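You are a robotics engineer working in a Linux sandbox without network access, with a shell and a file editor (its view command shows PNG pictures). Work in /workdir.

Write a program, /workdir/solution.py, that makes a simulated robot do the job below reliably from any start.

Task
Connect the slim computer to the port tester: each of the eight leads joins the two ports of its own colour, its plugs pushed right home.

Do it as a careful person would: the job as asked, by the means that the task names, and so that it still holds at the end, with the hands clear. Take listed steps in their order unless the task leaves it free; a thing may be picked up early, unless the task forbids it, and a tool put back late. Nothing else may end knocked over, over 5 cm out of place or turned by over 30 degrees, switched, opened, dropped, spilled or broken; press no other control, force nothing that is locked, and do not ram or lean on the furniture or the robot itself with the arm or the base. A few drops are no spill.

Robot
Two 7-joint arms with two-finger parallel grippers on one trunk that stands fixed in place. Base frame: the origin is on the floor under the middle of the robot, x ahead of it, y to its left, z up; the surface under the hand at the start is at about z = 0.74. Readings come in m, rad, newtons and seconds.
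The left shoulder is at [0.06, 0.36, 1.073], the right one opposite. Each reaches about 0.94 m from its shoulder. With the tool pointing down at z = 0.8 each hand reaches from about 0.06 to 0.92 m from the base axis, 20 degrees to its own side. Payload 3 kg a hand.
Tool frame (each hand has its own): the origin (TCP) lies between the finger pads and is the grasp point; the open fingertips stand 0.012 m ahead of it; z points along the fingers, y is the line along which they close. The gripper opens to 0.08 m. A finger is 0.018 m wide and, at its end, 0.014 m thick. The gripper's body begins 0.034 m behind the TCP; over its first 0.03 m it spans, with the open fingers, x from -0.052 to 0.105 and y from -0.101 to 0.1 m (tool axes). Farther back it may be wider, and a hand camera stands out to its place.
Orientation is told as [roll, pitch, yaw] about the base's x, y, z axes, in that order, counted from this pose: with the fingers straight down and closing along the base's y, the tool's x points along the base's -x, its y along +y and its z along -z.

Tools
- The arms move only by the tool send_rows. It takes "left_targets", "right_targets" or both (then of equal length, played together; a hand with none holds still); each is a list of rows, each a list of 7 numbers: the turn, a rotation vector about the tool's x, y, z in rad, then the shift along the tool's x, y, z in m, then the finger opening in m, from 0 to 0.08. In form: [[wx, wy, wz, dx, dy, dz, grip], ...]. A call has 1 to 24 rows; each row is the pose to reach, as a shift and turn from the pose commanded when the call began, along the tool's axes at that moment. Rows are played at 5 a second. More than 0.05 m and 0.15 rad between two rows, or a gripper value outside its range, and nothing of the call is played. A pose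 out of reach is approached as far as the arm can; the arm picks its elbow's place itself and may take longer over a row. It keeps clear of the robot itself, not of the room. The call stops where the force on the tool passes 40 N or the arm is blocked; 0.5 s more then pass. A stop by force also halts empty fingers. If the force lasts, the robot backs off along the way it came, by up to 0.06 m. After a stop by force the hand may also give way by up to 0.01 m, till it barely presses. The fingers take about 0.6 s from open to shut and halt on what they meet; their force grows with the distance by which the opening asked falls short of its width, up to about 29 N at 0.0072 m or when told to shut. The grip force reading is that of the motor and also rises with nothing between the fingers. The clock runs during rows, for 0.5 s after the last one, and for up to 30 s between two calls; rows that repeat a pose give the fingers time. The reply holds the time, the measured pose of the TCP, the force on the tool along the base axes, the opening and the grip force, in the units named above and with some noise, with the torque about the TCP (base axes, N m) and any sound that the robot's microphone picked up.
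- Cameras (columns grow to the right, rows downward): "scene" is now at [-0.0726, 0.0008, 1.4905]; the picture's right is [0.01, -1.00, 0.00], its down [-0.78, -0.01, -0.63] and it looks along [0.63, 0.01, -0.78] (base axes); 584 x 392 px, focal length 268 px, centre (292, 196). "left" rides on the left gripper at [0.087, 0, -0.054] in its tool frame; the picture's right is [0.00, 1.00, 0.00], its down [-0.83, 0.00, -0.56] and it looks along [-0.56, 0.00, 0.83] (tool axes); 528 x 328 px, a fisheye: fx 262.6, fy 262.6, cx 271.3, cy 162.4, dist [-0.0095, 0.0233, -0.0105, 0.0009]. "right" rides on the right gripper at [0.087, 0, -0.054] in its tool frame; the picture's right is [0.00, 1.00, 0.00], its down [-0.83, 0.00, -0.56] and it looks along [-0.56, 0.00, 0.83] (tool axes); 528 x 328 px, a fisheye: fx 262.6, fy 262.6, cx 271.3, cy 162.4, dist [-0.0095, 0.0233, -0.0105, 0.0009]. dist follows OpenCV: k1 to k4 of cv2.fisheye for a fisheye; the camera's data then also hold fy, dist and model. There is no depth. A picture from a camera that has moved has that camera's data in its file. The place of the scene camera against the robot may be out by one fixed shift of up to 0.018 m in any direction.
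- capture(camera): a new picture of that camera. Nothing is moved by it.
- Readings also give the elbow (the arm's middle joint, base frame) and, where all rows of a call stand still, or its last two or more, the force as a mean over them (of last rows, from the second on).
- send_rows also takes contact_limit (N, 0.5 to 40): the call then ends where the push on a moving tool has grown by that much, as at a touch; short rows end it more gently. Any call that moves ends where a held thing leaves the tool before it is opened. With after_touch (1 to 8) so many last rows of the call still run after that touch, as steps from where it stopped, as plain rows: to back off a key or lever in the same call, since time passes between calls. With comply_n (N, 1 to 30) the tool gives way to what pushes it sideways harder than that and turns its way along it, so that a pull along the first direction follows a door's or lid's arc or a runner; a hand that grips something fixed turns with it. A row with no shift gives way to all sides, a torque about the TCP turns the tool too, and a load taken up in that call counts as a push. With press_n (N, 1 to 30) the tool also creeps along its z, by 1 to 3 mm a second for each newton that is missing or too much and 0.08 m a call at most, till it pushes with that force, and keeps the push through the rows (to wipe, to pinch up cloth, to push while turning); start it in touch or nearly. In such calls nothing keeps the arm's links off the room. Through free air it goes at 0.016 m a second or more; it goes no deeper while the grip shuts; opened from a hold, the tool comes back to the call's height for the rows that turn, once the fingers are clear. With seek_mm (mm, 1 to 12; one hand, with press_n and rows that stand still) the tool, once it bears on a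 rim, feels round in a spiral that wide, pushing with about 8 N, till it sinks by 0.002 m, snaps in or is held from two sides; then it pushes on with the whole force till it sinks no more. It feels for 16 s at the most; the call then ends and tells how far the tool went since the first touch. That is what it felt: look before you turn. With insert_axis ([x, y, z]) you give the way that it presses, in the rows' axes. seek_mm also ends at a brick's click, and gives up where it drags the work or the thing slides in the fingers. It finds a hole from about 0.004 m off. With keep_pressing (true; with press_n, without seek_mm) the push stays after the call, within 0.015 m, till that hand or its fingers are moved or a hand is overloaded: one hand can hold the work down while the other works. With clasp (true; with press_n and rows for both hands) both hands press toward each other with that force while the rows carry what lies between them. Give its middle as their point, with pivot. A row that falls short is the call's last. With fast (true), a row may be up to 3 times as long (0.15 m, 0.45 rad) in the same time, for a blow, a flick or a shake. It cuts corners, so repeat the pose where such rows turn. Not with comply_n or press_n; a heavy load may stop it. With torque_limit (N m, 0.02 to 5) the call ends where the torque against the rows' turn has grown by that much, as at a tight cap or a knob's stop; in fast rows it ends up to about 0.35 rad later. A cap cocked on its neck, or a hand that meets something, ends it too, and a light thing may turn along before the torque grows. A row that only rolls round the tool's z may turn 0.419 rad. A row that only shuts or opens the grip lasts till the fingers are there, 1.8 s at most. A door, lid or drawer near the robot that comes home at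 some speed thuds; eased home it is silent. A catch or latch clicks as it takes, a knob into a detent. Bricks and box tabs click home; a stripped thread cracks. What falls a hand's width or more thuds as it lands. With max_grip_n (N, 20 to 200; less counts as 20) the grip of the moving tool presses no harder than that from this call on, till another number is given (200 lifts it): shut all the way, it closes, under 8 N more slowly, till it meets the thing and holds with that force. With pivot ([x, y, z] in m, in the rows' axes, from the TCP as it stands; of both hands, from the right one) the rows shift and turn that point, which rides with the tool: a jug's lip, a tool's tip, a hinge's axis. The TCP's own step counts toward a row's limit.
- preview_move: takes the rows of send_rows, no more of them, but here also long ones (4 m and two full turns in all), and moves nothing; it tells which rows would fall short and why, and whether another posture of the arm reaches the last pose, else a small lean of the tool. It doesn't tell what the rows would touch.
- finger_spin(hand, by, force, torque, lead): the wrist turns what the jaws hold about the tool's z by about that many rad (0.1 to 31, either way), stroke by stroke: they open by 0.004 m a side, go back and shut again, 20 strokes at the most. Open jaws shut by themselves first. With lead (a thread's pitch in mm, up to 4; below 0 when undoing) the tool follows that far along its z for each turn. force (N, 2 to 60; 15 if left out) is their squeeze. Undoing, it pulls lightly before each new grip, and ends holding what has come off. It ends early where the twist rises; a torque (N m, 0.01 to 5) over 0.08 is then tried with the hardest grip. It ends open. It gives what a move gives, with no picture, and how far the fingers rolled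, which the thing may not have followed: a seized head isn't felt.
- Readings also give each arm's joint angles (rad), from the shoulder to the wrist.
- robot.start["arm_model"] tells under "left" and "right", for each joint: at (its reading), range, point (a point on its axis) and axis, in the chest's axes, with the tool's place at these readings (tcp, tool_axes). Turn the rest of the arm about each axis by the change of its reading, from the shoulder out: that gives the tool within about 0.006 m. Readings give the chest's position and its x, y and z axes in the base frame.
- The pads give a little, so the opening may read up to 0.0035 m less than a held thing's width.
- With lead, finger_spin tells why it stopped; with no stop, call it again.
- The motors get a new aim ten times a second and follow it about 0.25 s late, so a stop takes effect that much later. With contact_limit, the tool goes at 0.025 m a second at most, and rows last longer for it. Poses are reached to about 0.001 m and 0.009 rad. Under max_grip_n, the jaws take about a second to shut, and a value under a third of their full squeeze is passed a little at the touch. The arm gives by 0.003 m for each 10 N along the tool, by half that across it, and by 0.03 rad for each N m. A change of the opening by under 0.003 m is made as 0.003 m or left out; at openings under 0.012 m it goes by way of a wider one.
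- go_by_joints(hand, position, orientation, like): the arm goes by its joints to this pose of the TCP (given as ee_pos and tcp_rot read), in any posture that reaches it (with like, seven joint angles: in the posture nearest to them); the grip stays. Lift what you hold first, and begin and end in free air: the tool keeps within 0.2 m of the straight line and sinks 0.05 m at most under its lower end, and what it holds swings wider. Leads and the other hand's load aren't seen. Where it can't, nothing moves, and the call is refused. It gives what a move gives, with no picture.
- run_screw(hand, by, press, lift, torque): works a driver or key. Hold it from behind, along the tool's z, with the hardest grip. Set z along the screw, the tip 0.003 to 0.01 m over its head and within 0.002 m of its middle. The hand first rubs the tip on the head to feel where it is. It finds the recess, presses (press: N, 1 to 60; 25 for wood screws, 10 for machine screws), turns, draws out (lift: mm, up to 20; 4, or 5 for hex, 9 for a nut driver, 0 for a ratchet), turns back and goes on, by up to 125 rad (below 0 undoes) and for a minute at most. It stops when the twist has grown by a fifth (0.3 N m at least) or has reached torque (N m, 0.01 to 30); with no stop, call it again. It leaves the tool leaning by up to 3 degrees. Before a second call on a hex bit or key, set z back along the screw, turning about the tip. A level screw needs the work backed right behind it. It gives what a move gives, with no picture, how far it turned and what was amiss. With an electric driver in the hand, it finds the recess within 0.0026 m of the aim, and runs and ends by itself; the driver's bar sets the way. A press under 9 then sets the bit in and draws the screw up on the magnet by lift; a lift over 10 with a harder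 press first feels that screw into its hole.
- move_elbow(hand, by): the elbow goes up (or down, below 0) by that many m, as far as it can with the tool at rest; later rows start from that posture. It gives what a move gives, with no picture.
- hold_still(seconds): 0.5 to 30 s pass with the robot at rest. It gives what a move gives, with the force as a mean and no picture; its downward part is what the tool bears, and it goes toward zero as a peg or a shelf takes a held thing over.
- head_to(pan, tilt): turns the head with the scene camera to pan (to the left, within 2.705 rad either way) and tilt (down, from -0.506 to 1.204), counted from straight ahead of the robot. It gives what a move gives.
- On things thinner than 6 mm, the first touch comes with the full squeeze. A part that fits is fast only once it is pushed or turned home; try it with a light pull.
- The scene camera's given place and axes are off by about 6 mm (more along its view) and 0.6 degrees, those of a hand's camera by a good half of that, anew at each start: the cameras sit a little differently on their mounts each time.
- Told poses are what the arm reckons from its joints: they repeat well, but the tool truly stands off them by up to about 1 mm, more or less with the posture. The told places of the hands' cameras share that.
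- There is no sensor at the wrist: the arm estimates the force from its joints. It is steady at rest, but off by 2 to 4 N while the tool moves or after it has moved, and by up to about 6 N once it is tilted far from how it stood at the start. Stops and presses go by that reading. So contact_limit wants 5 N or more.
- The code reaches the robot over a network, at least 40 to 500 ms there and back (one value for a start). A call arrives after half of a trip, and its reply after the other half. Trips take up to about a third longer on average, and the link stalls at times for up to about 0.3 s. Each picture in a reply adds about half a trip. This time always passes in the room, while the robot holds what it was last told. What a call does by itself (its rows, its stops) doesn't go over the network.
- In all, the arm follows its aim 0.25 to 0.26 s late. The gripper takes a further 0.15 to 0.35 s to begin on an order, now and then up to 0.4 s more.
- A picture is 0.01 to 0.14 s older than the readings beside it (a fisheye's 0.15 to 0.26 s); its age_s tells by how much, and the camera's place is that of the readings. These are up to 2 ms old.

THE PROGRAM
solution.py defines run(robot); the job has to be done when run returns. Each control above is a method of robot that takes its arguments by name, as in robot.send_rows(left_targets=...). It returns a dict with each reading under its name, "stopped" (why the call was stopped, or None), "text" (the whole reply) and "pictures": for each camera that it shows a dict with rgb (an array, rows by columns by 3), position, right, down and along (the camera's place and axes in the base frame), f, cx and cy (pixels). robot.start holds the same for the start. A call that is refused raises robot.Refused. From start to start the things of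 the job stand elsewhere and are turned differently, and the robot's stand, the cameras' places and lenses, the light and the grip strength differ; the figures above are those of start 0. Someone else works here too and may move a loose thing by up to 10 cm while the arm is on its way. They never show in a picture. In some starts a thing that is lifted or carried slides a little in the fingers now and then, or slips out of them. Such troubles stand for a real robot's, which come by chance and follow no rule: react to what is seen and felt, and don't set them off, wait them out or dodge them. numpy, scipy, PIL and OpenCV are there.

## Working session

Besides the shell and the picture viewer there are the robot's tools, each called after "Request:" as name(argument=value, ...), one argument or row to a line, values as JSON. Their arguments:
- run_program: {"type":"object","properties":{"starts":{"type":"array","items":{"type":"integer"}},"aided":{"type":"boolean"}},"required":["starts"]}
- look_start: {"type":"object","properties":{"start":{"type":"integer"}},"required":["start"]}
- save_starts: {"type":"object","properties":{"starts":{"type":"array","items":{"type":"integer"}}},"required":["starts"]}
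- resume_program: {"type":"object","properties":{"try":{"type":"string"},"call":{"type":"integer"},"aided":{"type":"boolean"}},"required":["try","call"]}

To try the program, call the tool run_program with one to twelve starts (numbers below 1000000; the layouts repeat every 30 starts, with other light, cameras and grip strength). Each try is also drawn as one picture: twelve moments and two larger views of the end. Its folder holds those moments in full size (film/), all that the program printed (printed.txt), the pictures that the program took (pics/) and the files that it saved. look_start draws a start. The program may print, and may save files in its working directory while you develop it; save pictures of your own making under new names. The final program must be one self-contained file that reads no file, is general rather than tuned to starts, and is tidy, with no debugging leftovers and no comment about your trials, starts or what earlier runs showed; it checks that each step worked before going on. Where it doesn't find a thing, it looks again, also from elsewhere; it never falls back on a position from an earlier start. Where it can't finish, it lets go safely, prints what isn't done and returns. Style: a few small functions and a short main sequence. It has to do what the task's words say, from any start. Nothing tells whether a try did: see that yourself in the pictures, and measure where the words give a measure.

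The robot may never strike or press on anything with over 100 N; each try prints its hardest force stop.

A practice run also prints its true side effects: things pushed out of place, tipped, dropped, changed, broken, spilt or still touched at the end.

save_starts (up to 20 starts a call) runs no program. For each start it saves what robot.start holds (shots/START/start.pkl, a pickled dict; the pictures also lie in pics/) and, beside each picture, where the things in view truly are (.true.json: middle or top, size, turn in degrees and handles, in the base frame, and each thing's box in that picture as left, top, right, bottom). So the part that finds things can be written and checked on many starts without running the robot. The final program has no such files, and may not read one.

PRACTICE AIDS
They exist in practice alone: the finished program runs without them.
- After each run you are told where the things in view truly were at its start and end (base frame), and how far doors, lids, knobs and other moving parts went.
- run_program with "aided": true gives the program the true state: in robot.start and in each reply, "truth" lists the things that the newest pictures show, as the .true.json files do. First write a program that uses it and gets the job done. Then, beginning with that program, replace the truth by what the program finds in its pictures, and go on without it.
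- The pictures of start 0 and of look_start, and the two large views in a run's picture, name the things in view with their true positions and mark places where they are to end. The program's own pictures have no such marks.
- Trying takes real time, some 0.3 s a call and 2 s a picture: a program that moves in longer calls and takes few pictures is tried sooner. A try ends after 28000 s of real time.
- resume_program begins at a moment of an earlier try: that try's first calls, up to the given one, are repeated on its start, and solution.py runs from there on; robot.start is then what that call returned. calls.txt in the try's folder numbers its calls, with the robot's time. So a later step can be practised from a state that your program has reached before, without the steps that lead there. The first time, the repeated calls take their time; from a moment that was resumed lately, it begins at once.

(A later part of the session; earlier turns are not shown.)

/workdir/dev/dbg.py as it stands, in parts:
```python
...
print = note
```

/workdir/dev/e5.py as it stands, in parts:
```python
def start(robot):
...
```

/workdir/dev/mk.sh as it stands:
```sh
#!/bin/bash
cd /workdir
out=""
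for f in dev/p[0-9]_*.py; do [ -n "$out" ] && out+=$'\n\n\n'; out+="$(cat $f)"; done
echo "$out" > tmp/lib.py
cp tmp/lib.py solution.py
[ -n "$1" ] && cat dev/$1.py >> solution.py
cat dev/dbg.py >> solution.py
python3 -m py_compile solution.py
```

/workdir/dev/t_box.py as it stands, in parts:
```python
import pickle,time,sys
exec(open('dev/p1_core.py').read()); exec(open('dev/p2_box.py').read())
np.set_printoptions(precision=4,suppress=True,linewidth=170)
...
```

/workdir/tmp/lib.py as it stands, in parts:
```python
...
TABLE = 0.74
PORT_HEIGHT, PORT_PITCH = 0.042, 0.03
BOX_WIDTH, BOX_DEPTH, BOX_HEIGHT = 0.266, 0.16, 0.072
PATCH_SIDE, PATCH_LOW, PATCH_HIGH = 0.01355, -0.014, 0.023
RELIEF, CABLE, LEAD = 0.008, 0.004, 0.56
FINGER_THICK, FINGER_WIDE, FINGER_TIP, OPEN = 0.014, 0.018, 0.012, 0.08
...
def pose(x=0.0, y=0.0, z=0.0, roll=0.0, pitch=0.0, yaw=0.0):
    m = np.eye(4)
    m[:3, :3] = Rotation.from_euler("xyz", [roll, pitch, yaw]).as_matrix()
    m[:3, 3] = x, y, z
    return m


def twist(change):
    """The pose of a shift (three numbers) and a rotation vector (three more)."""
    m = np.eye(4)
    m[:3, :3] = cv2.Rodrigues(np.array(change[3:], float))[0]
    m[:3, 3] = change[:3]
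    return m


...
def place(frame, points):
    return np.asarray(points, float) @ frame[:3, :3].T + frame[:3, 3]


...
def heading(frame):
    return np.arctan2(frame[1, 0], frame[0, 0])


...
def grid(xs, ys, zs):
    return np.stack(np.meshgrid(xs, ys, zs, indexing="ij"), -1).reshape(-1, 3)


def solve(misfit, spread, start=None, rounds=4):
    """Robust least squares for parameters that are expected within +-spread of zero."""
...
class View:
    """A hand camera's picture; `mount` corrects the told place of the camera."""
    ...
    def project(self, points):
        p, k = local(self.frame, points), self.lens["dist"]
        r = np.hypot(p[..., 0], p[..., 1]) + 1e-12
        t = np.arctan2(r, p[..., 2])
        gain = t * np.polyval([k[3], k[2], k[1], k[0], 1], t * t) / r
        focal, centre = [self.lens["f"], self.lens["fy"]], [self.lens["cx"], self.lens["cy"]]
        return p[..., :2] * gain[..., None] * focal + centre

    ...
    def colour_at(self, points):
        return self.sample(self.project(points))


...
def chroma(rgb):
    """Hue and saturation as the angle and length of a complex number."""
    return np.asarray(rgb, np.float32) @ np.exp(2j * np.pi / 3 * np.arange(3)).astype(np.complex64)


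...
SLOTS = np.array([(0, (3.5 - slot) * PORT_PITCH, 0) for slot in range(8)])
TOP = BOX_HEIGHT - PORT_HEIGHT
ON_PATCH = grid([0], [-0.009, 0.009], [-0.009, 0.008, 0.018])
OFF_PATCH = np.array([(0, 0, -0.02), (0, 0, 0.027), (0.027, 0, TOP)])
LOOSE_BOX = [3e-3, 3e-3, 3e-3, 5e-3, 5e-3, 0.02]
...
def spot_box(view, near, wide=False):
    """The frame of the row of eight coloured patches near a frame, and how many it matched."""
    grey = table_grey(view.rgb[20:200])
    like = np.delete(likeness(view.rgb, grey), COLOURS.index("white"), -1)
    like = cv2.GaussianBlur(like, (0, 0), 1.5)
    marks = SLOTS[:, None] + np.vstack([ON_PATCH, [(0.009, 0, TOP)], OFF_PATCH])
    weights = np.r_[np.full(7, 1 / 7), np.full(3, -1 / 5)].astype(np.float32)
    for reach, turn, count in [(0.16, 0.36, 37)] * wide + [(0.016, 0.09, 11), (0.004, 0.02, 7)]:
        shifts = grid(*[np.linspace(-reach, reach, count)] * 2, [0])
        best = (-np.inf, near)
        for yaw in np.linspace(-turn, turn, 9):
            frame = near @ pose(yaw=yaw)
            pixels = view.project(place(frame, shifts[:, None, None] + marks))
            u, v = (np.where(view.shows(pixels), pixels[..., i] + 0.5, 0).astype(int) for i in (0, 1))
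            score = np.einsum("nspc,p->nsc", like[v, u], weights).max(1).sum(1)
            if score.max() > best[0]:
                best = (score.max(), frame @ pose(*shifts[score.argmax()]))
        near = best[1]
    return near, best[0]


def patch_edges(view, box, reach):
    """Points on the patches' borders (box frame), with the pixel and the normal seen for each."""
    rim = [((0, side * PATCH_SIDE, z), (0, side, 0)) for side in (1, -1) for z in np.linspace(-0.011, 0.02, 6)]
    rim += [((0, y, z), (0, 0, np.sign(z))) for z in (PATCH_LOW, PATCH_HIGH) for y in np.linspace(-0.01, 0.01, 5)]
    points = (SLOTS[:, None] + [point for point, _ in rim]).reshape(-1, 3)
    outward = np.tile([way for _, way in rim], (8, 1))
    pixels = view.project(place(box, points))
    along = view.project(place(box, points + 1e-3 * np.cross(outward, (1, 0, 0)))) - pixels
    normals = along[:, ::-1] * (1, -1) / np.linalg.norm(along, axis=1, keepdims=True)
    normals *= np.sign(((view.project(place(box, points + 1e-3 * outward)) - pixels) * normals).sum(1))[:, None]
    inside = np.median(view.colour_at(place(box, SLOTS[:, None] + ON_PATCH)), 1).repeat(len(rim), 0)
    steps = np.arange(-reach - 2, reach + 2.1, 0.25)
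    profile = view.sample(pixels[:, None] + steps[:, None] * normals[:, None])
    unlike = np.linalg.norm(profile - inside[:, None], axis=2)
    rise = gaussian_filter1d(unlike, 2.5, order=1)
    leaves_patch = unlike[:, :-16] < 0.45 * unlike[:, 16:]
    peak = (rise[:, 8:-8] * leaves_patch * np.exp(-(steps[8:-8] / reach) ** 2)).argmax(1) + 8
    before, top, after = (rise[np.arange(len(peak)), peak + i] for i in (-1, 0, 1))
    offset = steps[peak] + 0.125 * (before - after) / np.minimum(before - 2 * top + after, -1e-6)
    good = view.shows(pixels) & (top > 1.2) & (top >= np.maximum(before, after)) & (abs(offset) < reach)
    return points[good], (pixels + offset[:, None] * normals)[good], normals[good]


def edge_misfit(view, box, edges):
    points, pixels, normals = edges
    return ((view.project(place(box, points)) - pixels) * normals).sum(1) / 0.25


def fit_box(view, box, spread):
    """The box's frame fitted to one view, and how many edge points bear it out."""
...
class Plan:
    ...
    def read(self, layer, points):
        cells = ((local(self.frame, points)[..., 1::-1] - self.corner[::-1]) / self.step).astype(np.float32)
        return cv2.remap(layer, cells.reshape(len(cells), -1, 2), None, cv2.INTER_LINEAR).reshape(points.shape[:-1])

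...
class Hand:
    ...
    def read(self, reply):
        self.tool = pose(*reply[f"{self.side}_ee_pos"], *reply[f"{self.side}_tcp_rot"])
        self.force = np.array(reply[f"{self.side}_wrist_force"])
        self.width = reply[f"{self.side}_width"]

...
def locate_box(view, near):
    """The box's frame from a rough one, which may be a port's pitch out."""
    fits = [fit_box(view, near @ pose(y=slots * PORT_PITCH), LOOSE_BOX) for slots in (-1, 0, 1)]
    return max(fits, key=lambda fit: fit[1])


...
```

Request:
run_program(
  starts=[60],
)

```text
start 60: the program ran to its end; ended at 294 s after 251 calls; force stops 1, the hardest at 40 N; side effects: none; picture: runs/014_start60/film.png
truly, at the start (base frame, m): black test lead middle [0.322, 0.001, 0.742]; black test plug middle [0.313, 0.305, 0.746], turned 2.0 degrees; black test plug middle [0.331, -0.302, 0.746], turned -178.0 degrees; red test lead middle [0.451, 0.037, 0.744]; red test plug middle [0.428, 0.338, 0.745], turned 5.0 degrees; red test plug middle [0.49, -0.262, 0.746], turned -165.0 degrees; blue test lead middle [0.522, 0.017, 0.742]; blue test plug middle [0.509, 0.319, 0.744], turned 3.0 degrees; blue test plug middle [0.536, -0.285, 0.744], turned -177.0 degrees; white test lead middle [0.349, 0.093, 0.742]; white test plug middle [0.346, 0.395, 0.744], turned 1.0 degrees; white test plug middle [0.352, -0.21, 0.744], turned -179.0 degrees; yellow test lead middle [0.463, -0.037, 0.743]; yellow test plug middle [0.453, 0.265, 0.746], turned 3.0 degrees; yellow test plug middle [0.471, -0.339, 0.746], turned -177.0 degrees; green test lead middle [0.572, 0.007, 0.742]
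truly, at the end (base frame, m): black test lead middle [0.322, 0.001, 0.742]; black test plug middle [0.313, 0.305, 0.746], turned 2.0 degrees; black test plug middle [0.331, -0.302, 0.746], turned -178.0 degrees; red test lead middle [0.461, 0.038, 0.748]; red test plug middle [0.429, 0.32, 0.745], turned 5.0 degrees; red test plug middle [0.597, -0.107, 0.781], turned -96.0 degrees; blue test lead middle [0.525, 0.031, 0.744]; blue test plug middle [0.595, 0.306, 0.749], turned -98.0 degrees; blue test plug middle [0.535, -0.265, 0.744], turned -177.0 degrees; white test lead middle [0.422, 0.063, 0.749]; white test plug middle [0.347, 0.352, 0.744], turned 9.0 degrees; white test plug middle [0.574, -0.175, 0.749], turned -111.0 degrees; yellow test lead middle [0.499, -0.027, 0.75]; yellow test plug middle [0.613, 0.04, 0.753], turned -124.0 degrees; yellow test plug middle [0.598, -0.077, 0.782], turned -95.0 degrees; green test lead middle [0.572, 0.007, 0.742]
```

```bash
cd /workdir; cut -c1-900 runs/014_start60/log.txt
```

```text
[17 t=20 p8] left 3.8239682 blabluwhioragrepinredyel [ 0.0017  0.0024 -0.0054 -0.0059  0.0009  0.0114] [ 0.6325  0.1516  0.7946 -0.0016  0.008  -0.0654] 0.32539899347603984
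[34 t=42 p16] right 5.3362985 blublayelredpinwhioragre [ 0.0013 -0.0012 -0.0001 -0.0033  0.008  -0.0079] [ 0.6089 -0.1231  0.7818  0.0008  0.0031 -0.1061] 0.163323968175398
[46 t=58 p21]    reply: left hand out of reach, approached as far as the arm can: row 2 (row 2: joint 4 at its end (1 is at the shoulder); short by 0.008 m and 0.0 rad)
[47 t=58 p22] plug white [0.3451 0.4078 0.7493 0.0625 0.0038 1.5794] 0.84375
[50 t=62 p22] down [-0.1834 -7.4158  2.2657  3.0016 -1.9976  1.6038] [-0.5 -1.7  8.1]
[51 t=64 p22]    reply: stopped in row 1 (left hand): the force on the tool passed its limit at 40 N (the readings are from after the stop); the commanded pose is now the measured one
[51 t=64 p22] took 0.0021 [-2.4 -1.8  6.7] 0.025467627017883743 -0.012247244078532615 0.005805250948193841
[59 t=70 p25] plug blue [ 0.5079  0.3321  0.7489 -0.0016  0.021   1.6058] 0.890625
[62 t=75 p25] down [ 0.387   0.1602 -0.6484  0.0032 -3.      2.1552] [-0.3  0.4  0.1]
[63 t=76 p25] took 0.0148 [-0.3  0.2  0. ] 0.024578806906937145 -0.009450490150939128 0.024006494682625723
[68 t=82 p27] refit 8 [-4.1  0.8  2.1  1.6 -0.1 22.8]
[69 t=84 p27]    front aim [-12.    0.5  -0.3] is [-13.8   1.5  -1.2] F [-9.2  1.   2.7] w 0.0156
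[71 t=86 p28]    push aim [-5.2  0.5 -0.3] is [-10.1   1.3  -3.9] F [-17.2   1.1  -2.6] w 0.0156
[72 t=87 p28]    push aim [-1.3  0.5 -0.3] is [-7.9  1.5 -4.3] F [-22.5   1.5  -1.4] w 0.0156
[73 t=88 p28]    push aim [ 0.7  0.5 -0.3] is [-7.   2.1 -3.8] F [-24.5   2.   -0.2] w 0.0156
[74 t=89 p28]    push aim [ 2.1  0.5 -0.3] is [-6.7  2.1 -3.9] F [-29.3   2.8   0.5] w 0.0156
[75 t=90 p28]    eased aim [-6.7  2.1 -3.9] is [-6.7  3.  -4.6] F [-1.2  0.3 -0.4] w 0.0156
[76 t=91 p28]    open aim [-6.7  2.1 -3.9] is [-6.7  2.8 -4.6] F [-0.8  0.3 -0.6] w 0.0187
[78 t=93 p29]    back aim [-20.7   2.   -4. ] is [-20.7   2.5  -4.6] F [ 0.6  0.6 -0.3] w 0.0187
[86 t=101 p32] plug yellow [ 0.4527  0.2746  0.7524  0.0288 -0.0048  1.6115] 0.875
[89 t=105 p32] down [ 0.9568  0.2379 -0.5702  2.0025  1.9975 -2.491 ] [-0.6  0.9  0.3]
[90 t=107 p32] took 0.014 [-0.6  0.6  0.2] 0.02106127705503147 -0.00888233694184104 -0.00676708168750384
[95 t=113 p34] refit 5 [-2.8 -0.7  1.   0.1  0.1 16.9]
[96 t=115 p34]    front aim [-17.   -0.5   0.1] is [-18.2  -0.3   1.5] F [-7.1 -0.7  7.5] w 0.0146
[98 t=116 p35]    push aim [-10.2  -0.5   0.1] is [-15.1  -1.5  -1.9] F [-18.2   0.1   3.5] w 0.0146
[99 t=118 p35]    push aim [-7.4 -0.5  0.1] is [-12.8  -2.2  -2.2] F [-18.6  -2.4   3.3] w 0.0146
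[100 t=119 p35]    push aim [-4.7 -0.5  0.1] is [-9.7 -2.7 -2.3] F [-19.7  -1.8   4.7] w 0.0146
[101 t=120 p35]    push aim [-2.4 -0.5  0.1] is [-8.2 -2.9 -2.3] F [-18.5  -1.9   1.2] w 0.0146
[102 t=121 p35]    push aim [ 0.3 -0.5  0.1] is [-3.5 -2.4 -2.4] F [-15.8  -3.6   2.3] w 0.0146
[103 t=122 p35]    push aim [ 4.  -0.5  0.1] is [ 0.1 -1.9 -2.2] F [-15.9  -2.6   1.8] w 0.0146
[104 t=123 p35]    push aim [ 7.7 -0.5  0.1] is [ 1.2 -2.1 -2.7] F [-23.5  -1.5   3. ] w 0.0146
[105 t=124 p35]    push aim [ 8.6 -0.5  0.1] is [ 1.4 -2.2 -3.1] F [-26.2  -0.1   2.1] w 0.0146
[106 t=125 p35]    eased aim [ 1.4 -2.2 -3.1] is [ 1.  -1.8 -4.5] F [-6.3 -0.1  1.9] w 0.0146
[107 t=127 p35]    open aim [ 1.4 -2.2 -3.1] is [ 0.9 -1.8 -4.7] F [-1.6  0.5  0.8] w 0.0177
[109 t=128 p36]    back aim [-12.6  -2.2  -2.9] is [-12.1  -0.8  -3.8] F [-0.3  1.   0.6] w 0.0177
[117 t=137 p39] plug red [ 0.4261  0.3514  0.7503 -0.0019  0.0039  1.6613] 0.890625
[120 t=142 p39] down [ 0.7351  0.1001 -0.5145  2.0007 -1.9993  0.721 ] [-0.1  0.9  1.2]
[121 t=143 p39] took 0.0 [-1.1 -0.2  4.2] 0.03715190709165411 -0.011108863608205066 0.0059210941390235305
[128 t=151 p41]    reply: left hand out of reach, approached as far as the arm can: row 2 (row 2: joint 4 at its end (1 is at the shoulder); short by 0.039 m and 0.017 rad)
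[129 t=151 p42] plug black [0.3125 0.3198 0.75   0.0011 0.0403 1.595 ] 0.875
[132 t=155 p42] down [ -1.486  -39.2767  -0.5993   7.0149  -1.9473  15.0558] [ 0.4  0.6 -0.3]
[133 t=157 p42] took 0.0 [ 0.4  0.5 -0.3] 0.04202169344673928 -0.009368342602995239 0.042235547033390164
[146 t=174 p47] plug red [ 0.4916 -0.2674  0.7455  0.0101  0.0244 -1.3752] 0.90625
[149 t=178 p47] down [-0.0224 -0.5922  0.8     2.     -0.0038 -3.8231] [-0.7 -0.1  0.2]
[150 t=179 p47] took 0.0192 [-1.4 -0.3  0.3] 0.025019987592110493 -0.011201353256733548 7.646251404924698e-06
[155 t=185 p49] refit 108 [-0.2 -0.1 -0.7 -1.6  8.5  1.1]
[156 t=186 p49]    front aim [-12.   0.  -0.] is [-12.4  -1.1  -0. ] F [-0.6 -0.4 -0.3] w 0.0192
[158 t=188 p50]    push aim [-5.2  0.  -0. ] is [-6.3 -0.7  0.3] F [-6.6 -1.   1.5] w 0.0192
[159 t=189 p50]    push aim [-0.6  0.  -0. ] is [-4.5 -0.2  0.3] F [-11.9  -1.    2.6] w 0.0192
[160 t=191 p50]    reply: heard: snap
[160 t=191 p50]    push aim [ 2.1  0.  -0. ] is [-0.3 -0.2  0.3] F [-9.4 -1.3  1.4] w 0.0192
[160 t=191 p50] {'stopped': None, 'time': 190.6, 'left_ee_pos': [0.5377, 0.4225, 0.9891], 'left_tcp_rot': [0.0, 0.004, 0.016], 'left_wrist_force': [0.1, 0.4, -0.8], 'left_moment': [-0.12, -0.04, 0.06], 'left_width': 0.0, 'left_gripper_force': 18.2, 'left_joint angles': [-1.665, -0.801, 1.421, 2.328, 0.883, 1.164, -0.747], 'left_elbow': [0.162, 0.15, 1.3021], 'right_ee_pos': [0.5853, -0.1058, 0.793], 'right_tcp_rot': [0.0, 0.014, -0.108], 'right_wrist_force': [-9.5, -0.3, 1.5], 'right_moment': [-0.06, -0.22, -0.08], 'right_width': 0.0192, 'right_gripper_force': 24.7, 'right_joint angles': [0.208, 0.581, 0.232, 2.063, -0.237, 0.536, 0.717], 'right_elbow': [0.2908, -0.2921, 1.2931], "right joints allow a turn about the tool's z of": [2.094, -4.887], 'chest position':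 [-0.0002, -0.0001, 1.0732], 'chest axes': [[1.0, 0.0, 0.0002], [0.0, 1.0, 0.0], [-0.0002, 0.0, 1.0]], 'head pan, tilt': [0.04
[161 t=192 p50]    push aim [ 5.8  0.  -0. ] is [ 0.5 -0.1  0.3] F [-16.9  -2.8   5.2] w 0.0192
[162 t=193 p50]    push aim [ 6.7  0.  -0. ] is [ 0.5 -0.1  0.3] F [-19.1  -3.2   4.4] w 0.0192
[163 t=194 p50]    eased aim [ 0.5 -0.1  0.3] is [ 0.5 -0.1  0.3] F [-2.8  1.7 -0.3] w 0.0192
[164 t=195 p50]    open aim [ 0.5 -0.1  0.3] is [ 0.7 -0.4  0.4] F [-1.8 -0.4 -0.1] w 0.0224
[166 t=196 p51]    back aim [-13.5  -0.1   0.3] is [-13.1  -0.2   1. ] F [-0.9 -0.2 -0.6] w 0.0224
[174 t=205 p54] plug yellow [ 0.4712 -0.335   0.7471  0.0041 -0.0224 -1.5229] 0.8828125
[177 t=209 p54] down [ 0.2136  0.103   0.4     4.0082  3.9918 -4.1151] [0.4 0.1 1.2]
[178 t=210 p54] took 0.0057 [ 0.5 -0.1  1.2] 0.03472595605821516 -0.009761273378093516 -0.003983505773005769
[183 t=216 p56] refit 107 [ 0.5  0.2  0.7  2.2 -3.3  0. ]
[184 t=218 p56]    front aim [-17.   -0.    0.1] is [-16.8  -0.2  -0. ] F [-1.1 -0.2  0.1] w 0.0057
[186 t=219 p57]    push aim [-10.2   0.    0.1] is [-11.1  -0.5  -0. ] F [-5.   0.3  0.5] w 0.0057
[187 t=221 p57]    push aim [-4.8  0.   0.1] is [-6.6 -0.4 -0.7] F [-7.7  0.4  0.4] w 0.0057
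[188 t=222 p57]    push aim [-0.4  0.   0.1] is [-5.   0.1 -1.8] F [-15.2  -0.5   1.3] w 0.0057
[189 t=223 p57]    push aim [1.3 0.  0.1] is [-4.9  0.2 -1.9] F [-18.3  -1.4   2.1] w 0.0057
[190 t=224 p57]    eased aim [-4.9  0.2 -1.9] is [-4.9  0.2 -1.8] F [-3.8 -0.2  0.9] w 0.0057
[191 t=226 p57]    open aim [-4.9  0.2 -1.9] is [-5.1  0.1 -2. ] F [-3.4  0.1  0.1] w 0.012
[193 t=227 p58]    back aim [-18.9   0.3  -1.7] is [-18.6   0.3  -1.7] F [ 0.7 -0.4 -0.2] w 0.0117
[201 t=235 p61] plug pink [ 0.4242 -0.3882  0.7452 -0.0002 -0.0065 -1.5055] 0.859375
[204 t=240 p61] down [ 0.6108 -0.0387 -0.4    -2.991  -4.0067  4.488 ] [-1.2 -0.7  1.3]
[205 t=242 p61] took 0.0088 [-1.1 -0.8  1.2] 0.022263467283252403 -0.008566266693289304 0.002985933530161189
[210 t=247 p63] refit 90 [-0.3 -0.2  0.  -1.8 -1.9 -1.5]
[211 t=249 p63]    front aim [-17.    0.   -0.1] is [-17.2  -0.4  -0.1] F [-1.1 -0.5 -0.5] w 0.0088
[213 t=251 p64]    push aim [-10.2   0.   -0.1] is [-10.7  -0.1  -0.2] F [-3.7 -0.9 -0. ] w 0.0088
[214 t=252 p64]    push aim [-4.3 -0.  -0.1] is [-6.1 -0.4 -0.1] F [-6.5 -1.   0.7] w 0.0088
[215 t=253 p64]    push aim [ 0.5  0.  -0.1] is [-4.  -0.1 -1. ] F [-14.6  -2.2   3.2] w 0.0088
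[216 t=254 p64]    reply: heard: snap
[216 t=254 p64]    push aim [ 2.5 -0.  -0.1] is [-0.4 -0.3 -0.8] F [-8.6 -1.6  0.1] w 0.0088
[217 t=256 p64]    push aim [ 6.6  0.  -0.1] is [ 0.5 -0.2 -0.7] F [-17.5  -2.7   3.1] w 0.0088
[218 t=257 p64]    push aim [ 7.6 -0.  -0.1] is [ 0.5 -0.1 -0.8] F [-20.1  -3.4   3.7] w 0.0088
[219 t=257 p64]    eased aim [ 0.5 -0.1 -0.8] is [ 0.5 -0.1 -0.8] F [-2.1 -0.6  1.6] w 0.0088
[220 t=259 p64]    open aim [ 0.5 -0.1 -0.8] is [ 0.6 -0.1 -0.8] F [ 0.  -1.4  0.5] w 0.0117
[222 t=260 p65]    back aim [-13.5  -0.1  -0.7] is [-13.1  -0.4  -0.7] F [-0.5  0.1  0.5] w 0.0117
[230 t=269 p68] plug white [ 0.3518 -0.2238  0.7446  0.0242  0.0584 -1.5618] 0.8671875
[233 t=274 p68] down [ 0.4694  0.4274 -0.164  -2.0018  1.9982  1.8373] [-0.6 -0.2  0. ]
[234 t=276 p68] took 0.0057 [-0.4 -0.4 -0.2] 0.03748691524487746 -0.010981784376476678 0.05645093680043445
[239 t=282 p70] refit 91 [-0.2 -0.  -0.6 -0.4 -0.7 -0.5]
[240 t=284 p70]    front aim [-12.    0.   -0.7] is [-12.3  -0.5  -0.5] F [-0.8 -0.2 -0.9] w 0.0057
[242 t=286 p71]    push aim [-5.2 -0.  -0.7] is [-7.2 -0.1 -1. ] F [-6.6 -0.2 -0.6] w 0.0057
[243 t=287 p71]    push aim [-0.5  0.  -0.7] is [-6.6 -0.2 -3.6] F [-17.7  -2.2  -0.2] w 0.0057
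[244 t=288 p71]    push aim [ 0.3  0.  -0.7] is [-6.4 -0.3 -4. ] F [-19.4  -1.8  -2. ] w 0.0057
[245 t=289 p71]    eased aim [-6.4 -0.3 -4. ] is [-6.7 -0.3 -3.8] F [-3.6 -0.5  0.2] w 0.0057
[246 t=290 p71]    open aim [-6.4 -0.3 -4. ] is [-6.6 -0.3 -4.1] F [-4.5 -0.8 -0.2] w 0.0117
[248 t=292 p72]    back aim [-20.4  -0.3  -4.6] is [-20.5  -0.3  -4.7] F [0.1 0.2 0.7] w 0.0117
```

```bash
cd /workdir && cat > dev/t_study.py <<'E'
import pickle,sys
exec(open('tmp/lib.py').read())
np.set_printoptions(precision=4, suppress=True, linewidth=170)
P=pickle.load(open(f'runs/{sys.argv[1]}/pics.pkl','rb')); k0=int(sys.argv[2])
def draw(im,view,box,c):
    for s in SLOTS:
        p=view.project(place(box,s+np.array([(0,PATCH_SIDE,PATCH_LOW),(0,PATCH_SIDE,PATCH_HIGH),(0,-PATCH_SIDE,PATCH_HIGH),(0,-PATCH_SIDE,PATCH_LOW)])))
        cv2.polylines(im,[np.int32((p*1.7+.35)*16)],True,c,1,cv2.LINE_AA,4)
ims=[]
def show(k,view,*bs):
    im=cv2.resize(P[str(k)]['rgb'],None,fx=1.7,fy=1.7)
    for b,c in zip(bs,((255,0,255),(0,255,255))): draw(im,view,b,c)
    ims.append(im[::-1,::-1])
p=P[str(k0)]; v=View(p,np.zeros(6))
box,score=spot_box(v,pose(p['tcp'][0]+.12,p['tcp'][1],TABLE+PORT_HEIGHT),wide=True); print(score,box[:3,3],heading(box)); show(k0,v,box)
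v=View(P[str(k0+1)],np.zeros(6)); s=spot_box(v,box); print(s[1],s[0][:3,3],heading(s[0]))
for sl in (-1,0,1):
    f=fit_box(v,s[0]@pose(y=sl*PORT_PITCH),LOOSE_BOX); print(sl,f[1],f[0][:3,3],heading(f[0]))
show(k0+1,v,s[0],locate_box(v,s[0])[0])
cv2.imwrite('tmp/a.png',np.hstack(ims)[...,::-1])
E
python3 dev/t_study.py 014_start60 0; python3 - <<'E'
import pickle,numpy as np
s=pickle.load(open('/workdir/shots/0/start.pkl','rb'))
print(s.keys()); m=s['arm_model']['left']; print(m)
E
```

```text
5.529476 [0.613  0.1806 0.782 ] -0.044999999999999964
6.3775606 [0.6131 0.1819 0.782 ] -0.04999999999999997
-1 106 [0.6122 0.1516 0.7803] -0.05310752222371996
0 121 [0.6138 0.1815 0.7801] -0.052574525711856085
1 108 [0.6154 0.2115 0.7799] -0.0522384676533031
dict_keys(['stopped', 'text', 'time', 'left_ee_pos', 'left_tcp_rot', 'left_wrist_force', 'left_moment', 'left_width', 'left_gripper_force', 'left_joint angles', 'left_elbow', 'right_ee_pos', 'right_tcp_rot', 'right_wrist_force', 'right_moment', 'right_width', 'right_gripper_force', 'right_joint angles', 'right_elbow', 'chest position', 'chest axes', 'head pan, tilt', 'pictures', 'arm_model'])
{'at': [0.16005, -0.35029, 0.15568, 2.49687, 0.06405, 0.9917, 0.27157], 'range': [[-2.86234, 2.86234], [-1.72788, 1.72788], [-2.86234, 2.86234], [0.10472, 3.03687], [-2.86234, 2.86234], [-0.57596, 3.12414], [-3.64774, 2.07694]], 'point': [[0.06, 0.36, 0.0], [0.06, 0.36, 0.0], [-0.0471, 0.3773, 0.2968], [0.0265, 0.3525, 0.3248], [0.3781, 0.2491, 0.1837], [0.3781, 0.2491, 0.1837], [0.4629, 0.2254, 0.0767]], 'axis': [[0.0, 0.0, -1.0], [0.1594, 0.9872, 0.0], [0.3388, -0.0547, -0.9393], [0.3012, 0.9521, 0.0532], [-0.8065, 0.2246, 0.5469], [0.268, 0.9634, -0.0004], [-0.0002, 0.0005, 1.0]], 'slides': [False, False, False, False, False, False, False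], 'tcp': [0.463, 0.2254, -0.0233], 'tool_axes': [[-1.0, -0.0003, -0.0002], [-0.0003, 1.0, -0.0005], [0.0002, -0.0005, -1.0]]}
```

View /workdir/tmp/a.png

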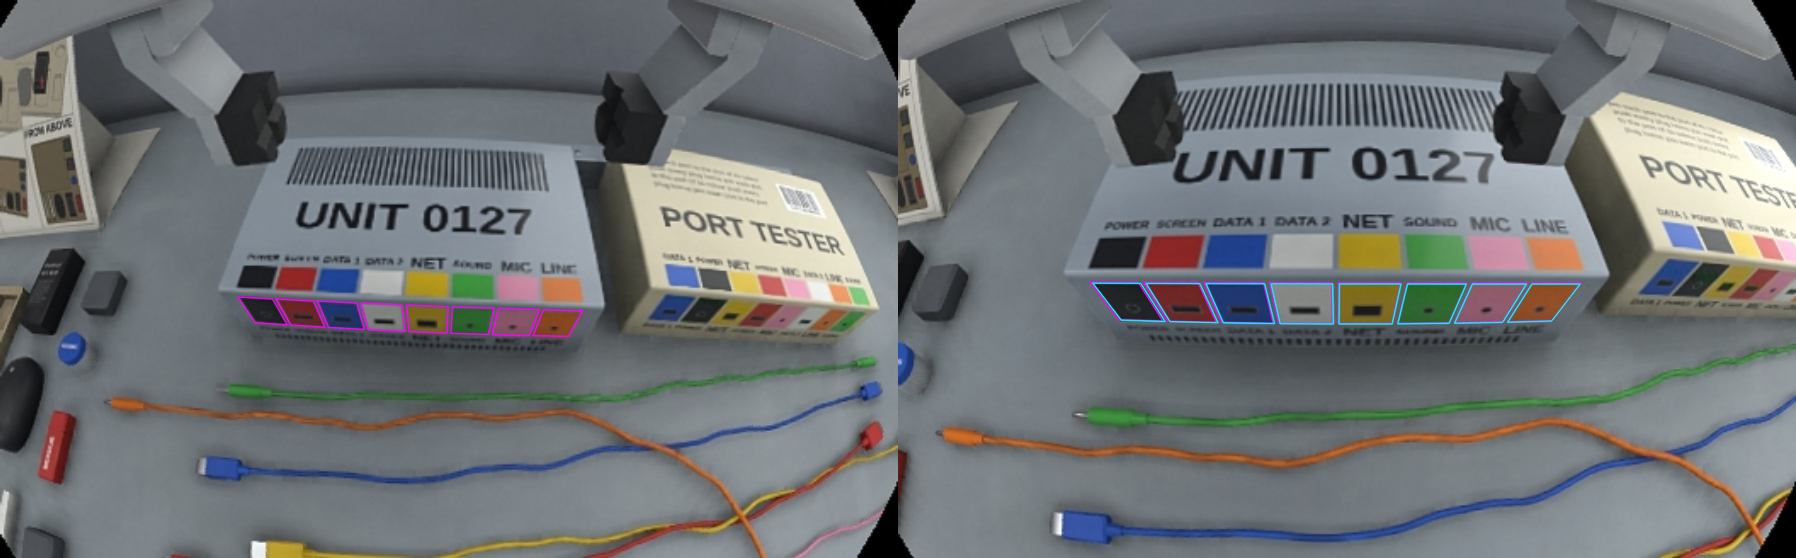

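```bash
cd /workdir && cat > dev/t_top.py <<'E'
import pickle,sys
exec(open('tmp/lib.py').read())
np.set_printoptions(precision=4, suppress=True, linewidth=170)
ims=[]
for run in ('013_start68','012_start67'):
  P=pickle.load(open(f'runs/{run}/pics.pkl','rb')); S=pickle.load(open(f'runs/{run}/state.pkl','rb'))
  for side,k0 in (('left',0),('right',8)):
    mount,box,order=S[side]
    views=[View(P[str(k0+i)],mount) for i in range(1,8)]
    # edges along x for different heights, using coloured slots
    xs=np.arange(-0.004,0.034,0.0001)
    res=[]
    for top in (0.028,0.029,0.030,0.031):
      e=[]
      for v in views:
        near=[];far=[]
        for s,c in zip(SLOTS,order):
          if c in('white','black','pink'): continue
          pts=place(box,s+grid(xs,[-.005,0,.005],[top])).reshape(len(xs),3,3)
          sat=abs(chroma(v.colour_at(pts))).mean(1)
          d=gaussian_filter1d(sat,3,order=1); near.append(xs[40:120][d[40:120].argmax()]); far.append(xs[150:][d[150:].argmin()])
        e.append((np.median(near),np.median(far)))
      e=np.array(e)*1000; print(run,side,top,e[:,0].round(1),e[:,1].round(1),e.std(0).round(2))
    v=views[0]
    pts=place(box,grid(np.arange(0.05,-0.01,-0.0003),np.arange(0.14,-0.14,-0.0003),[0.0295])).reshape(200,-1,3)
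    ims.append(np.clip(v.colour_at(pts),0,255).astype(np.uint8))
    ys=np.arange(-0.02,0.02,0.0001); hw=[]
    for s,c in zip(SLOTS,order):
        if c in('white','black','pink'): continue
        inside=v.colour_at(place(box,s+grid([.01],[0],[.0295]))[None])[0,0]
        pr=np.linalg.norm(v.colour_at(place(box,s+grid([.008,.012],ys,[.0295])).reshape(2,-1,3))-inside,axis=2).mean(0)
        d=gaussian_filter1d(pr,3,order=1); hw.append((ys[55:100][d[55:100].argmin()],ys[300:345][d[300:345].argmax()]))
    print(np.array(hw).T*1000)
cv2.imwrite('tmp/a.png',np.vstack(ims)[...,::-1])
E
python3 dev/t_top.py
```

```text
013_start68 left 0.028 [5.3 5.9 6.2 5.9 7.1 7.3 5.8] [24.7 24.9 25.5 25.1 27.1 25.9 25.3] [0.67 0.75]
013_start68 left 0.029 [4.3 4.7 5.  4.8 6.2 5.4 5.1] [23.6 23.5 23.9 23.6 24.9 24.  23.4] [0.56 0.47]
013_start68 left 0.03 [3.4 2.9 3.6 3.6 3.7 4.3 2.9] [22.6 22.  22.4 22.6 22.6 22.7 22.1] [0.45 0.25]
013_start68 left 0.031 [2.4 1.5 2.1 2.1 2.3 2.8 1.6] [21.3 20.  21.  20.7 20.4 20.5 20.4] [0.42 0.4 ]Traceback (most recent call last):
  File "/workdir/dev/t_top.py", line 25, in <module>
    pts=place(box,grid(np.arange(0.05,-0.01,-0.0003),np.arange(0.14,-0.14,-0.0003),[0.0295])).reshape(200,-1,3)
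ValueError: cannot reshape array of size 563202 into shape (200,newaxis,3)
```

View /workdir/tmp/a.png

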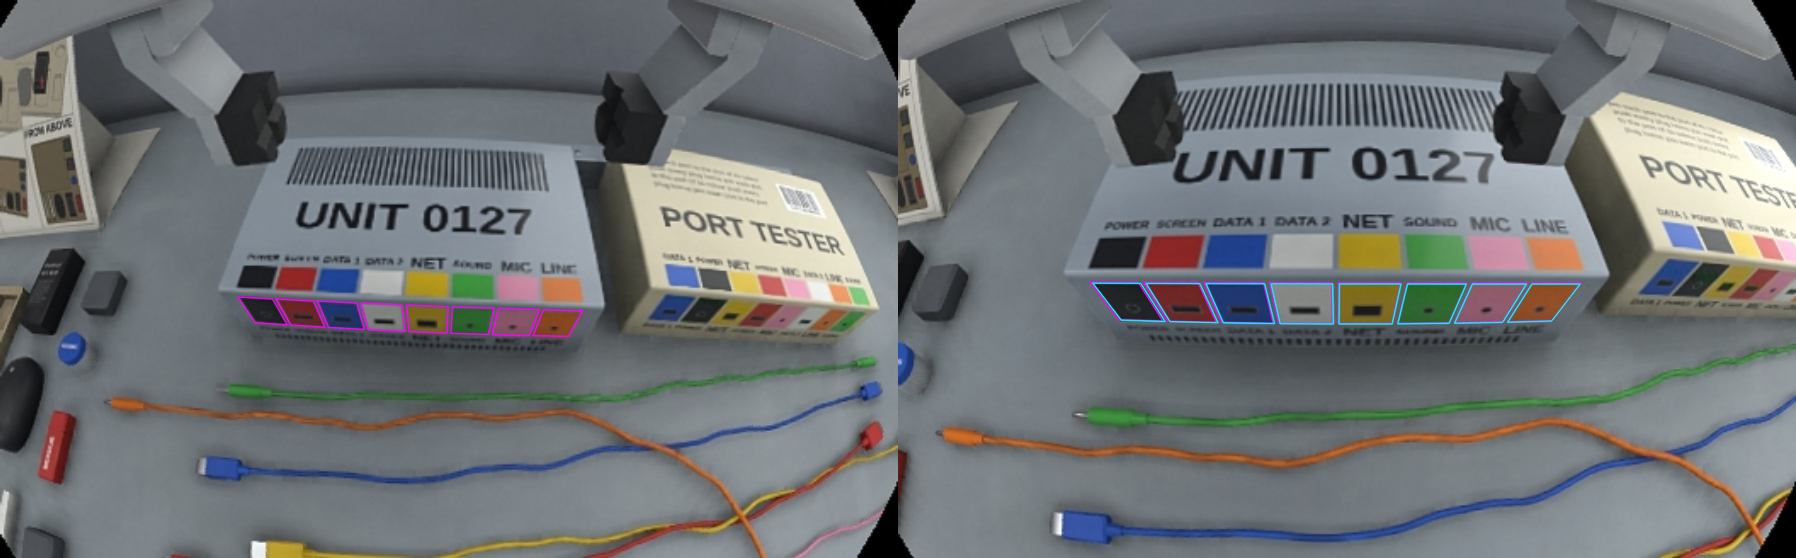

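```bash
cd /workdir && python3 - <<'E'
import re
s=open('dev/p2_box.py').read()
old=s[s.index('def patch_edges'):s.index('    steps = np.arange(-reach - 2')]
new='''def patch_rims():
    """Points on the borders of the patches on a box's face and top, each with its way out, its way along and a point inside."""
    rims = []
    for corner, up, length in ((np.array([0, 0, PATCH_LOW]), np.array([0, 0, 1]), PATCH_HIGH - PATCH_LOW),
                               (np.array([TAG_NEAR, 0, TOP]), np.array([1, 0, 0]), TAG_FAR - TAG_NEAR)):
        left, inside = np.array([0, 1, 0]), corner + up * (length - 0.006)
        for side in (1, -1):
            rims += [(corner + side * PATCH_SIDE * left + at * up, side * left, up, inside) for at in np.arange(0.003, length - 0.002, 0.006)]
            rims += [(corner + (side > 0) * length * up + at * left, side * up, left, inside) for at in np.linspace(-0.01, 0.01, 5)]
    return (np.array(rims) + SLOTS[:, None, None] * [[1], [0], [0], [1]]).reshape(-1, 4, 3).transpose(1, 0, 2)


def patch_edges(view, box, reach):
    """Points on the patches' borders (box frame), with the pixel and the normal seen for each."""
    points, outward, along, inside = patch_rims()
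    pixels = view.project(place(box, points))
    along = view.project(place(box, points + 1e-3 * along)) - pixels
    normals = along[:, ::-1] * (1, -1) / np.linalg.norm(along, axis=1, keepdims=True)
    normals *= np.sign(((view.project(place(box, points + 1e-3 * outward)) - pixels) * normals).sum(1))[:, None]
    inside = np.median(view.colour_at(place(box, inside[:, None] + grid([0], [-0.008, 0, 0.008], [0]))), 1)
'''
s=s.replace(old,new).replace('TOP = BOX_HEIGHT - PORT_HEIGHT\n','')
open('dev/p2_box.py','w').write(s)
s=open('dev/p1_core.py').read()
s=s.replace('BOX_WIDTH, BOX_DEPTH, BOX_HEIGHT = 0.266, 0.16, 0.072\nPATCH_SIDE, PATCH_LOW, PATCH_HIGH = 0.01355, -0.014, 0.023\n','BOX_WIDTH, BOX_DEPTH, TOP = 0.266, 0.16, 0.03\nPATCH_SIDE, PATCH_LOW, PATCH_HIGH, TAG_NEAR, TAG_FAR = 0.01355, -0.014, 0.023, 0.0035, 0.0225\n')
open('dev/p1_core.py','w').write(s)
E
dev/mk.sh; cat > dev/t_top.py <<'E'
import pickle,sys
exec(open('tmp/lib.py').read())
np.set_printoptions(precision=2, suppress=True, linewidth=170)
for run in ('013_start68','012_start67','014_start60'):
  P=pickle.load(open(f'runs/{run}/pics.pkl','rb')); S=pickle.load(open(f'runs/{run}/state.pkl','rb'))
  for side,k0 in (('left',0),('right',8)):
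    if run[:3]=='014' and side=='left': continue
    mount,box,order=S[side]
    views=[View(P[str(k0+i)],mount) for i in range(1,8)]
    edges=[patch_edges(v,box,2) for v in views]
    def mis(x):
        out=[]
        for v,(pt,px,n) in zip(views,edges):
            v.frame=v.told@twist(mount+x[:6]); q=pt.copy(); top=pt[:,2]>0.027
            slot=np.round(pt[:,1]/0.03-.5)*0.03+.015; dy=pt[:,1]-slot; sd=abs(abs(dy)-PATCH_SIDE)<1e-6
            q[top,2]+=x[12]; q[top&(abs(pt[:,0]-TAG_NEAR)<1e-6),0]+=x[13]; q[top&(abs(pt[:,0]-TAG_FAR)<1e-6),0]+=x[14]
            q[top&sd,1]+=x[15]*np.sign(dy[top&sd]); q[~top&sd,1]+=x[16]*np.sign(dy[~top&sd]); q[abs(pt[:,2]-PATCH_HIGH)<1e-6,2]+=x[17]
            out.append(edge_misfit(v,box@twist(x[6:12]),(q,px,n)))
        return np.concatenate(out)/1.5
    x=solve(mis,[3e-3]*3+[5e-3]*3+[3e-3]*3+[.01]*3+[2e-3]*6,rounds=8)
    print(run,side,[len(e[0]) for e in edges],x[:6]*1000,x[6:12]*1000,'dims',x[12:]*1000,np.median(abs(mis(x)))*1.5*.25)
E
python3 dev/t_top.py
```

```text
013_start68 left [193, 139, 193, 167, 178, 138, 138] [ 0.06 -0.03  0.01 -0.13 -0.3   0.2 ] [ 0.02  0.   -0.06  0.65  0.02  0.21] dims [ 0.14 -0.3  -0.16  0.08  0.04  0.04] 0.14260678776698377
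013_start68 right [192, 169, 171, 174, 166, 161, 130] [-0.15 -0.12  0.07 -0.3   0.77  0.41] [-0.04  0.01 -0.04  0.59  2.99  0.05] dims [ 0.06 -0.07 -0.27  0.04 -0.03 -0.08] 0.13664720426101323
012_start67 left [158, 169, 190, 180, 185, 170, 140] [ 0.08  0.04 -0.    0.13 -0.48 -0.17] [ 0.01  0.    0.02 -0.22  1.98 -0.03] dims [ 0.14 -0.33 -0.22  0.07  0.02 -0.04] 0.11301314080231853
012_start67 right [208, 169, 178, 168, 166, 124, 148] [-0.   -0.1   0.04  0.02 -0.36 -0.71] [-0.05 -0.04 -0.14 -1.17 -2.44 -0.15] dims [ 0.18 -0.34 -0.08  0.09  0.06  0.13] 0.16915313736063428
014_start60 right [209, 161, 199, 204, 158, 145, 174] [-0.11 -0.15  0.03 -0.4   0.57 -0.17] [ 0.03  0.   -0.24  0.17 -3.34  0.68] dims [ 0.33 -0.42 -0.22  0.12  0.08  0.22] 0.13559849623364867
```

```bash
cd /workdir && sed -i 's/TOP = 0.266, 0.16, 0.03$/TOP = 0.266, 0.16, 0.0301/; s/0.023, 0.0035, 0.0225/0.023, 0.0032, 0.0223/; s/0.01355, -0.014/0.0136, -0.014/' dev/p1_core.py && python3 - <<'E'
s=open('/workdir/dev/p2_box.py').read()
s=s.replace("[(0.16, 0.36, 37)] * wide + [(0.016, 0.09, 11), (0.004, 0.02, 7)]","[(0.16, 0.28, 73)] * wide + [(0.016, 0.09, 13), (0.004, 0.02, 7)]")
s=s.replace("grid(*[np.linspace(-reach, reach, count)] * 2, [0])","grid(np.linspace(-reach, reach, count), np.linspace(-reach, reach, count // 2 + 1), [0])")
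s=s.replace("[(0.009, 0, TOP)], OFF_PATCH])\n    weights = np.r_[np.full(7, 1 / 7)","grid([0.008, 0.018], [-0.009, 0.009], [TOP]), OFF_PATCH])\n    weights = np.r_[np.full(10, 1 / 10)")
s=s.replace("(0, 0, 0.027), (0.027, 0, TOP)","(0, 0, 0.027), (0.028, 0, TOP)")
open('/workdir/dev/p2_box.py','w').write(s)
E
dev/mk.sh; cat > dev/t_spot.py <<'E'
import pickle,sys,time,glob
exec(open('tmp/lib.py').read())
np.set_printoptions(precision=3, suppress=True, linewidth=170)
rng=np.random.default_rng(0)
items=[]
for r in sorted(glob.glob('runs/0*')):
    try: P=pickle.load(open(r+'/pics.pkl','rb'))
    except: continue
    if '008' in r: items+=[(r,'L',P['L']),(r,'R',P['R'])]
    elif int(r[5:8])>=9: items+=[(r,'0',P['0']),(r,'8',P['8'])]
for r,k,p in items:
    v=View(p,np.zeros(6)); out=[]; t=time.time()
    for j in range(2):
        b,s=spot_box(v,pose(.67+rng.uniform(-.01,.01),np.sign(p['tcp'][1])*.16+rng.uniform(-.01,.01),TABLE+PORT_HEIGHT),wide=True)
        f,n=locate_box(v,b); out.append((round(float(s),1),n,np.r_[f[:3,3],heading(f)]))
    print(r[5:],k,*[x for o in out for x in o],round(time.time()-t,1))
E
python3 dev/t_spot.py
```

```text
008_start30 L 5.4 165 [ 0.611  0.179  0.788 -0.047] 5.3 163 [ 0.611  0.179  0.788 -0.046] 0.8
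008_start30 R 5.1 167 [ 0.607 -0.121  0.781 -0.109] 4.9 166 [ 0.607 -0.121  0.781 -0.109] 0.7
008_start31 L 3.5 130 [0.756 0.212 0.786 0.145] 3.3 103 [0.756 0.212 0.786 0.151] 0.7
008_start31 R 2.2 108 [ 0.771 -0.08   0.785 -0.001] 2.2 107 [ 0.773 -0.109  0.784  0.003] 0.7
008_start32 L 4.9 166 [ 0.611  0.111  0.781 -0.021] 5.4 172 [ 0.611  0.111  0.781 -0.021] 0.7
008_start32 R 5.2 177 [ 0.601 -0.184  0.779 -0.158] 5.2 177 [ 0.601 -0.184  0.779 -0.159] 0.7
008_start33 L 3.5 115 [0.767 0.119 0.788 0.003] 3.7 128 [0.768 0.119 0.788 0.006] 0.7
008_start33 R 3.7 149 [ 0.738 -0.178  0.776  0.047] 3.7 138 [ 0.738 -0.177  0.776  0.048] 0.7
008_start34 L 5.2 159 [0.617 0.216 0.789 0.008] 5.2 144 [0.618 0.216 0.789 0.011] 0.7
008_start34 R 4.6 150 [ 0.601 -0.079  0.78   0.05 ] 4.7 152 [ 0.601 -0.079  0.78   0.052] 0.7
008_start35 L 5.3 133 [ 0.624  0.215  0.782 -0.005] 4.5 132 [ 0.624  0.215  0.782 -0.003] 0.7
008_start35 R 4.6 154 [ 0.62  -0.075  0.782 -0.034] 4.6 155 [ 0.62  -0.075  0.782 -0.034] 0.7
008_start36 L 3.5 116 [0.698 0.111 0.777 0.143] 3.5 116 [0.697 0.111 0.778 0.144] 0.7
008_start36 R 3.5 144 [ 0.712 -0.18   0.772  0.041] 3.5 134 [ 0.712 -0.18   0.772  0.043] 0.7
008_start37 L 4.8 119 [ 0.668  0.164  0.789 -0.026] 4.5 126 [ 0.668  0.165  0.789 -0.028] 0.7
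008_start37 R 4.4 112 [ 0.67  -0.137  0.779 -0.018] 4.1 116 [ 0.669 -0.167  0.78  -0.02 ] 0.7
008_start38 L 3.5 124 [0.756 0.227 0.786 0.058] 3.8 144 [0.756 0.227 0.786 0.057] 0.7
008_start38 R 2.6 98 [ 0.754 -0.085  0.783  0.066] 2.6 103 [ 0.757 -0.115  0.783  0.068] 0.7
008_start39 L 4.5 138 [0.732 0.223 0.782 0.014] 4.1 138 [0.732 0.223 0.782 0.015] 0.7
008_start39 R 3.1 136 [ 0.755 -0.074  0.777  0.019] 3.1 132 [ 0.756 -0.104  0.776  0.019] 0.7
008_start40 L 5.1 167 [0.612 0.1   0.783 0.095] 5.1 174 [0.612 0.1   0.783 0.095] 0.7
008_start40 R 5.3 150 [ 0.593 -0.185  0.783 -0.185] 4.6 152 [ 0.593 -0.185  0.783 -0.183] 0.7
008_start41 L 4.6 152 [0.69  0.166 0.785 0.166] 4.2 146 [0.691 0.166 0.785 0.162] 0.7
008_start41 R 3.8 135 [ 0.705 -0.13   0.781 -0.052] 3.6 140 [ 0.705 -0.13   0.781 -0.055] 0.7
009_start31 0 4.6 127 [0.756 0.212 0.786 0.146] 4.7 132 [0.756 0.212 0.786 0.145] 0.7
009_start31 8 4.8 109 [0.756 0.211 0.786 0.148] 4.6 122 [0.756 0.211 0.786 0.148] 0.8
009_start33 0 4.9 130 [0.768 0.119 0.787 0.   ] 4.8 123 [0.768 0.119 0.787 0.001] 0.7
009_start33 8 4.5 78 [ 0.767  0.122  0.788 -0.003] 4.6 75 [0.768 0.122 0.787 0.002] 0.7
009_start34 0 5.2 176 [0.617 0.216 0.79  0.003] 5.2 169 [0.617 0.216 0.79  0.004] 0.7
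009_start34 8 4.4 34 [0.621 0.159 0.787 0.023] 4.4 66 [0.616 0.221 0.79  0.001] 0.7
010_start31 0 4.7 124 [0.756 0.212 0.786 0.145] 4.6 134 [0.756 0.212 0.786 0.145] 0.7
010_start31 8 3.7 162 [ 0.773 -0.08   0.784  0.001] 3.6 159 [ 0.773 -0.08   0.784  0.001] 0.7
010_start34 0 5.3 172 [0.617 0.217 0.789 0.004] 5.1 186 [0.617 0.216 0.79  0.004] 0.7
010_start34 8 4.8 179 [ 0.601 -0.078  0.78   0.054] 5.5 184 [ 0.601 -0.078  0.78   0.054] 0.7
010_start38 0 4.6 127 [0.756 0.227 0.787 0.062] 4.6 131 [0.756 0.227 0.787 0.061] 0.7
010_start38 8 4.1 153 [ 0.754 -0.084  0.783  0.073] 4.1 153 [ 0.754 -0.084  0.783  0.074] 0.7
011_start37 0 5.4 144 [ 0.668  0.165  0.79  -0.023] 5.6 142 [ 0.668  0.165  0.79  -0.024] 0.7
011_start37 8 5.6 137 [ 0.671 -0.137  0.78  -0.017] 5.6 133 [ 0.671 -0.137  0.78  -0.017] 0.7
012_start67 0 5.5 174 [ 0.664  0.166  0.787 -0.019] 5.8 174 [ 0.664  0.166  0.787 -0.019] 0.7
012_start67 8 5.7 197 [ 0.667 -0.133  0.785 -0.017] 5.6 193 [ 0.667 -0.133  0.785 -0.016] 0.7
013_start68 0 4.6 153 [0.757 0.223 0.777 0.053] 4.5 140 [0.757 0.224 0.777 0.05 ] 0.7
013_start68 8 4.5 110 [ 0.759 -0.078  0.778  0.075] 3.9 119 [ 0.759 -0.078  0.779  0.075] 0.7
014_start60 0 5.8 207 [ 0.614  0.181  0.78  -0.053] 5.8 207 [ 0.614  0.181  0.78  -0.053] 0.7
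014_start60 8 4.7 203 [ 0.609 -0.127  0.782 -0.117] 5.6 208 [ 0.609 -0.127  0.782 -0.117] 0.7
```

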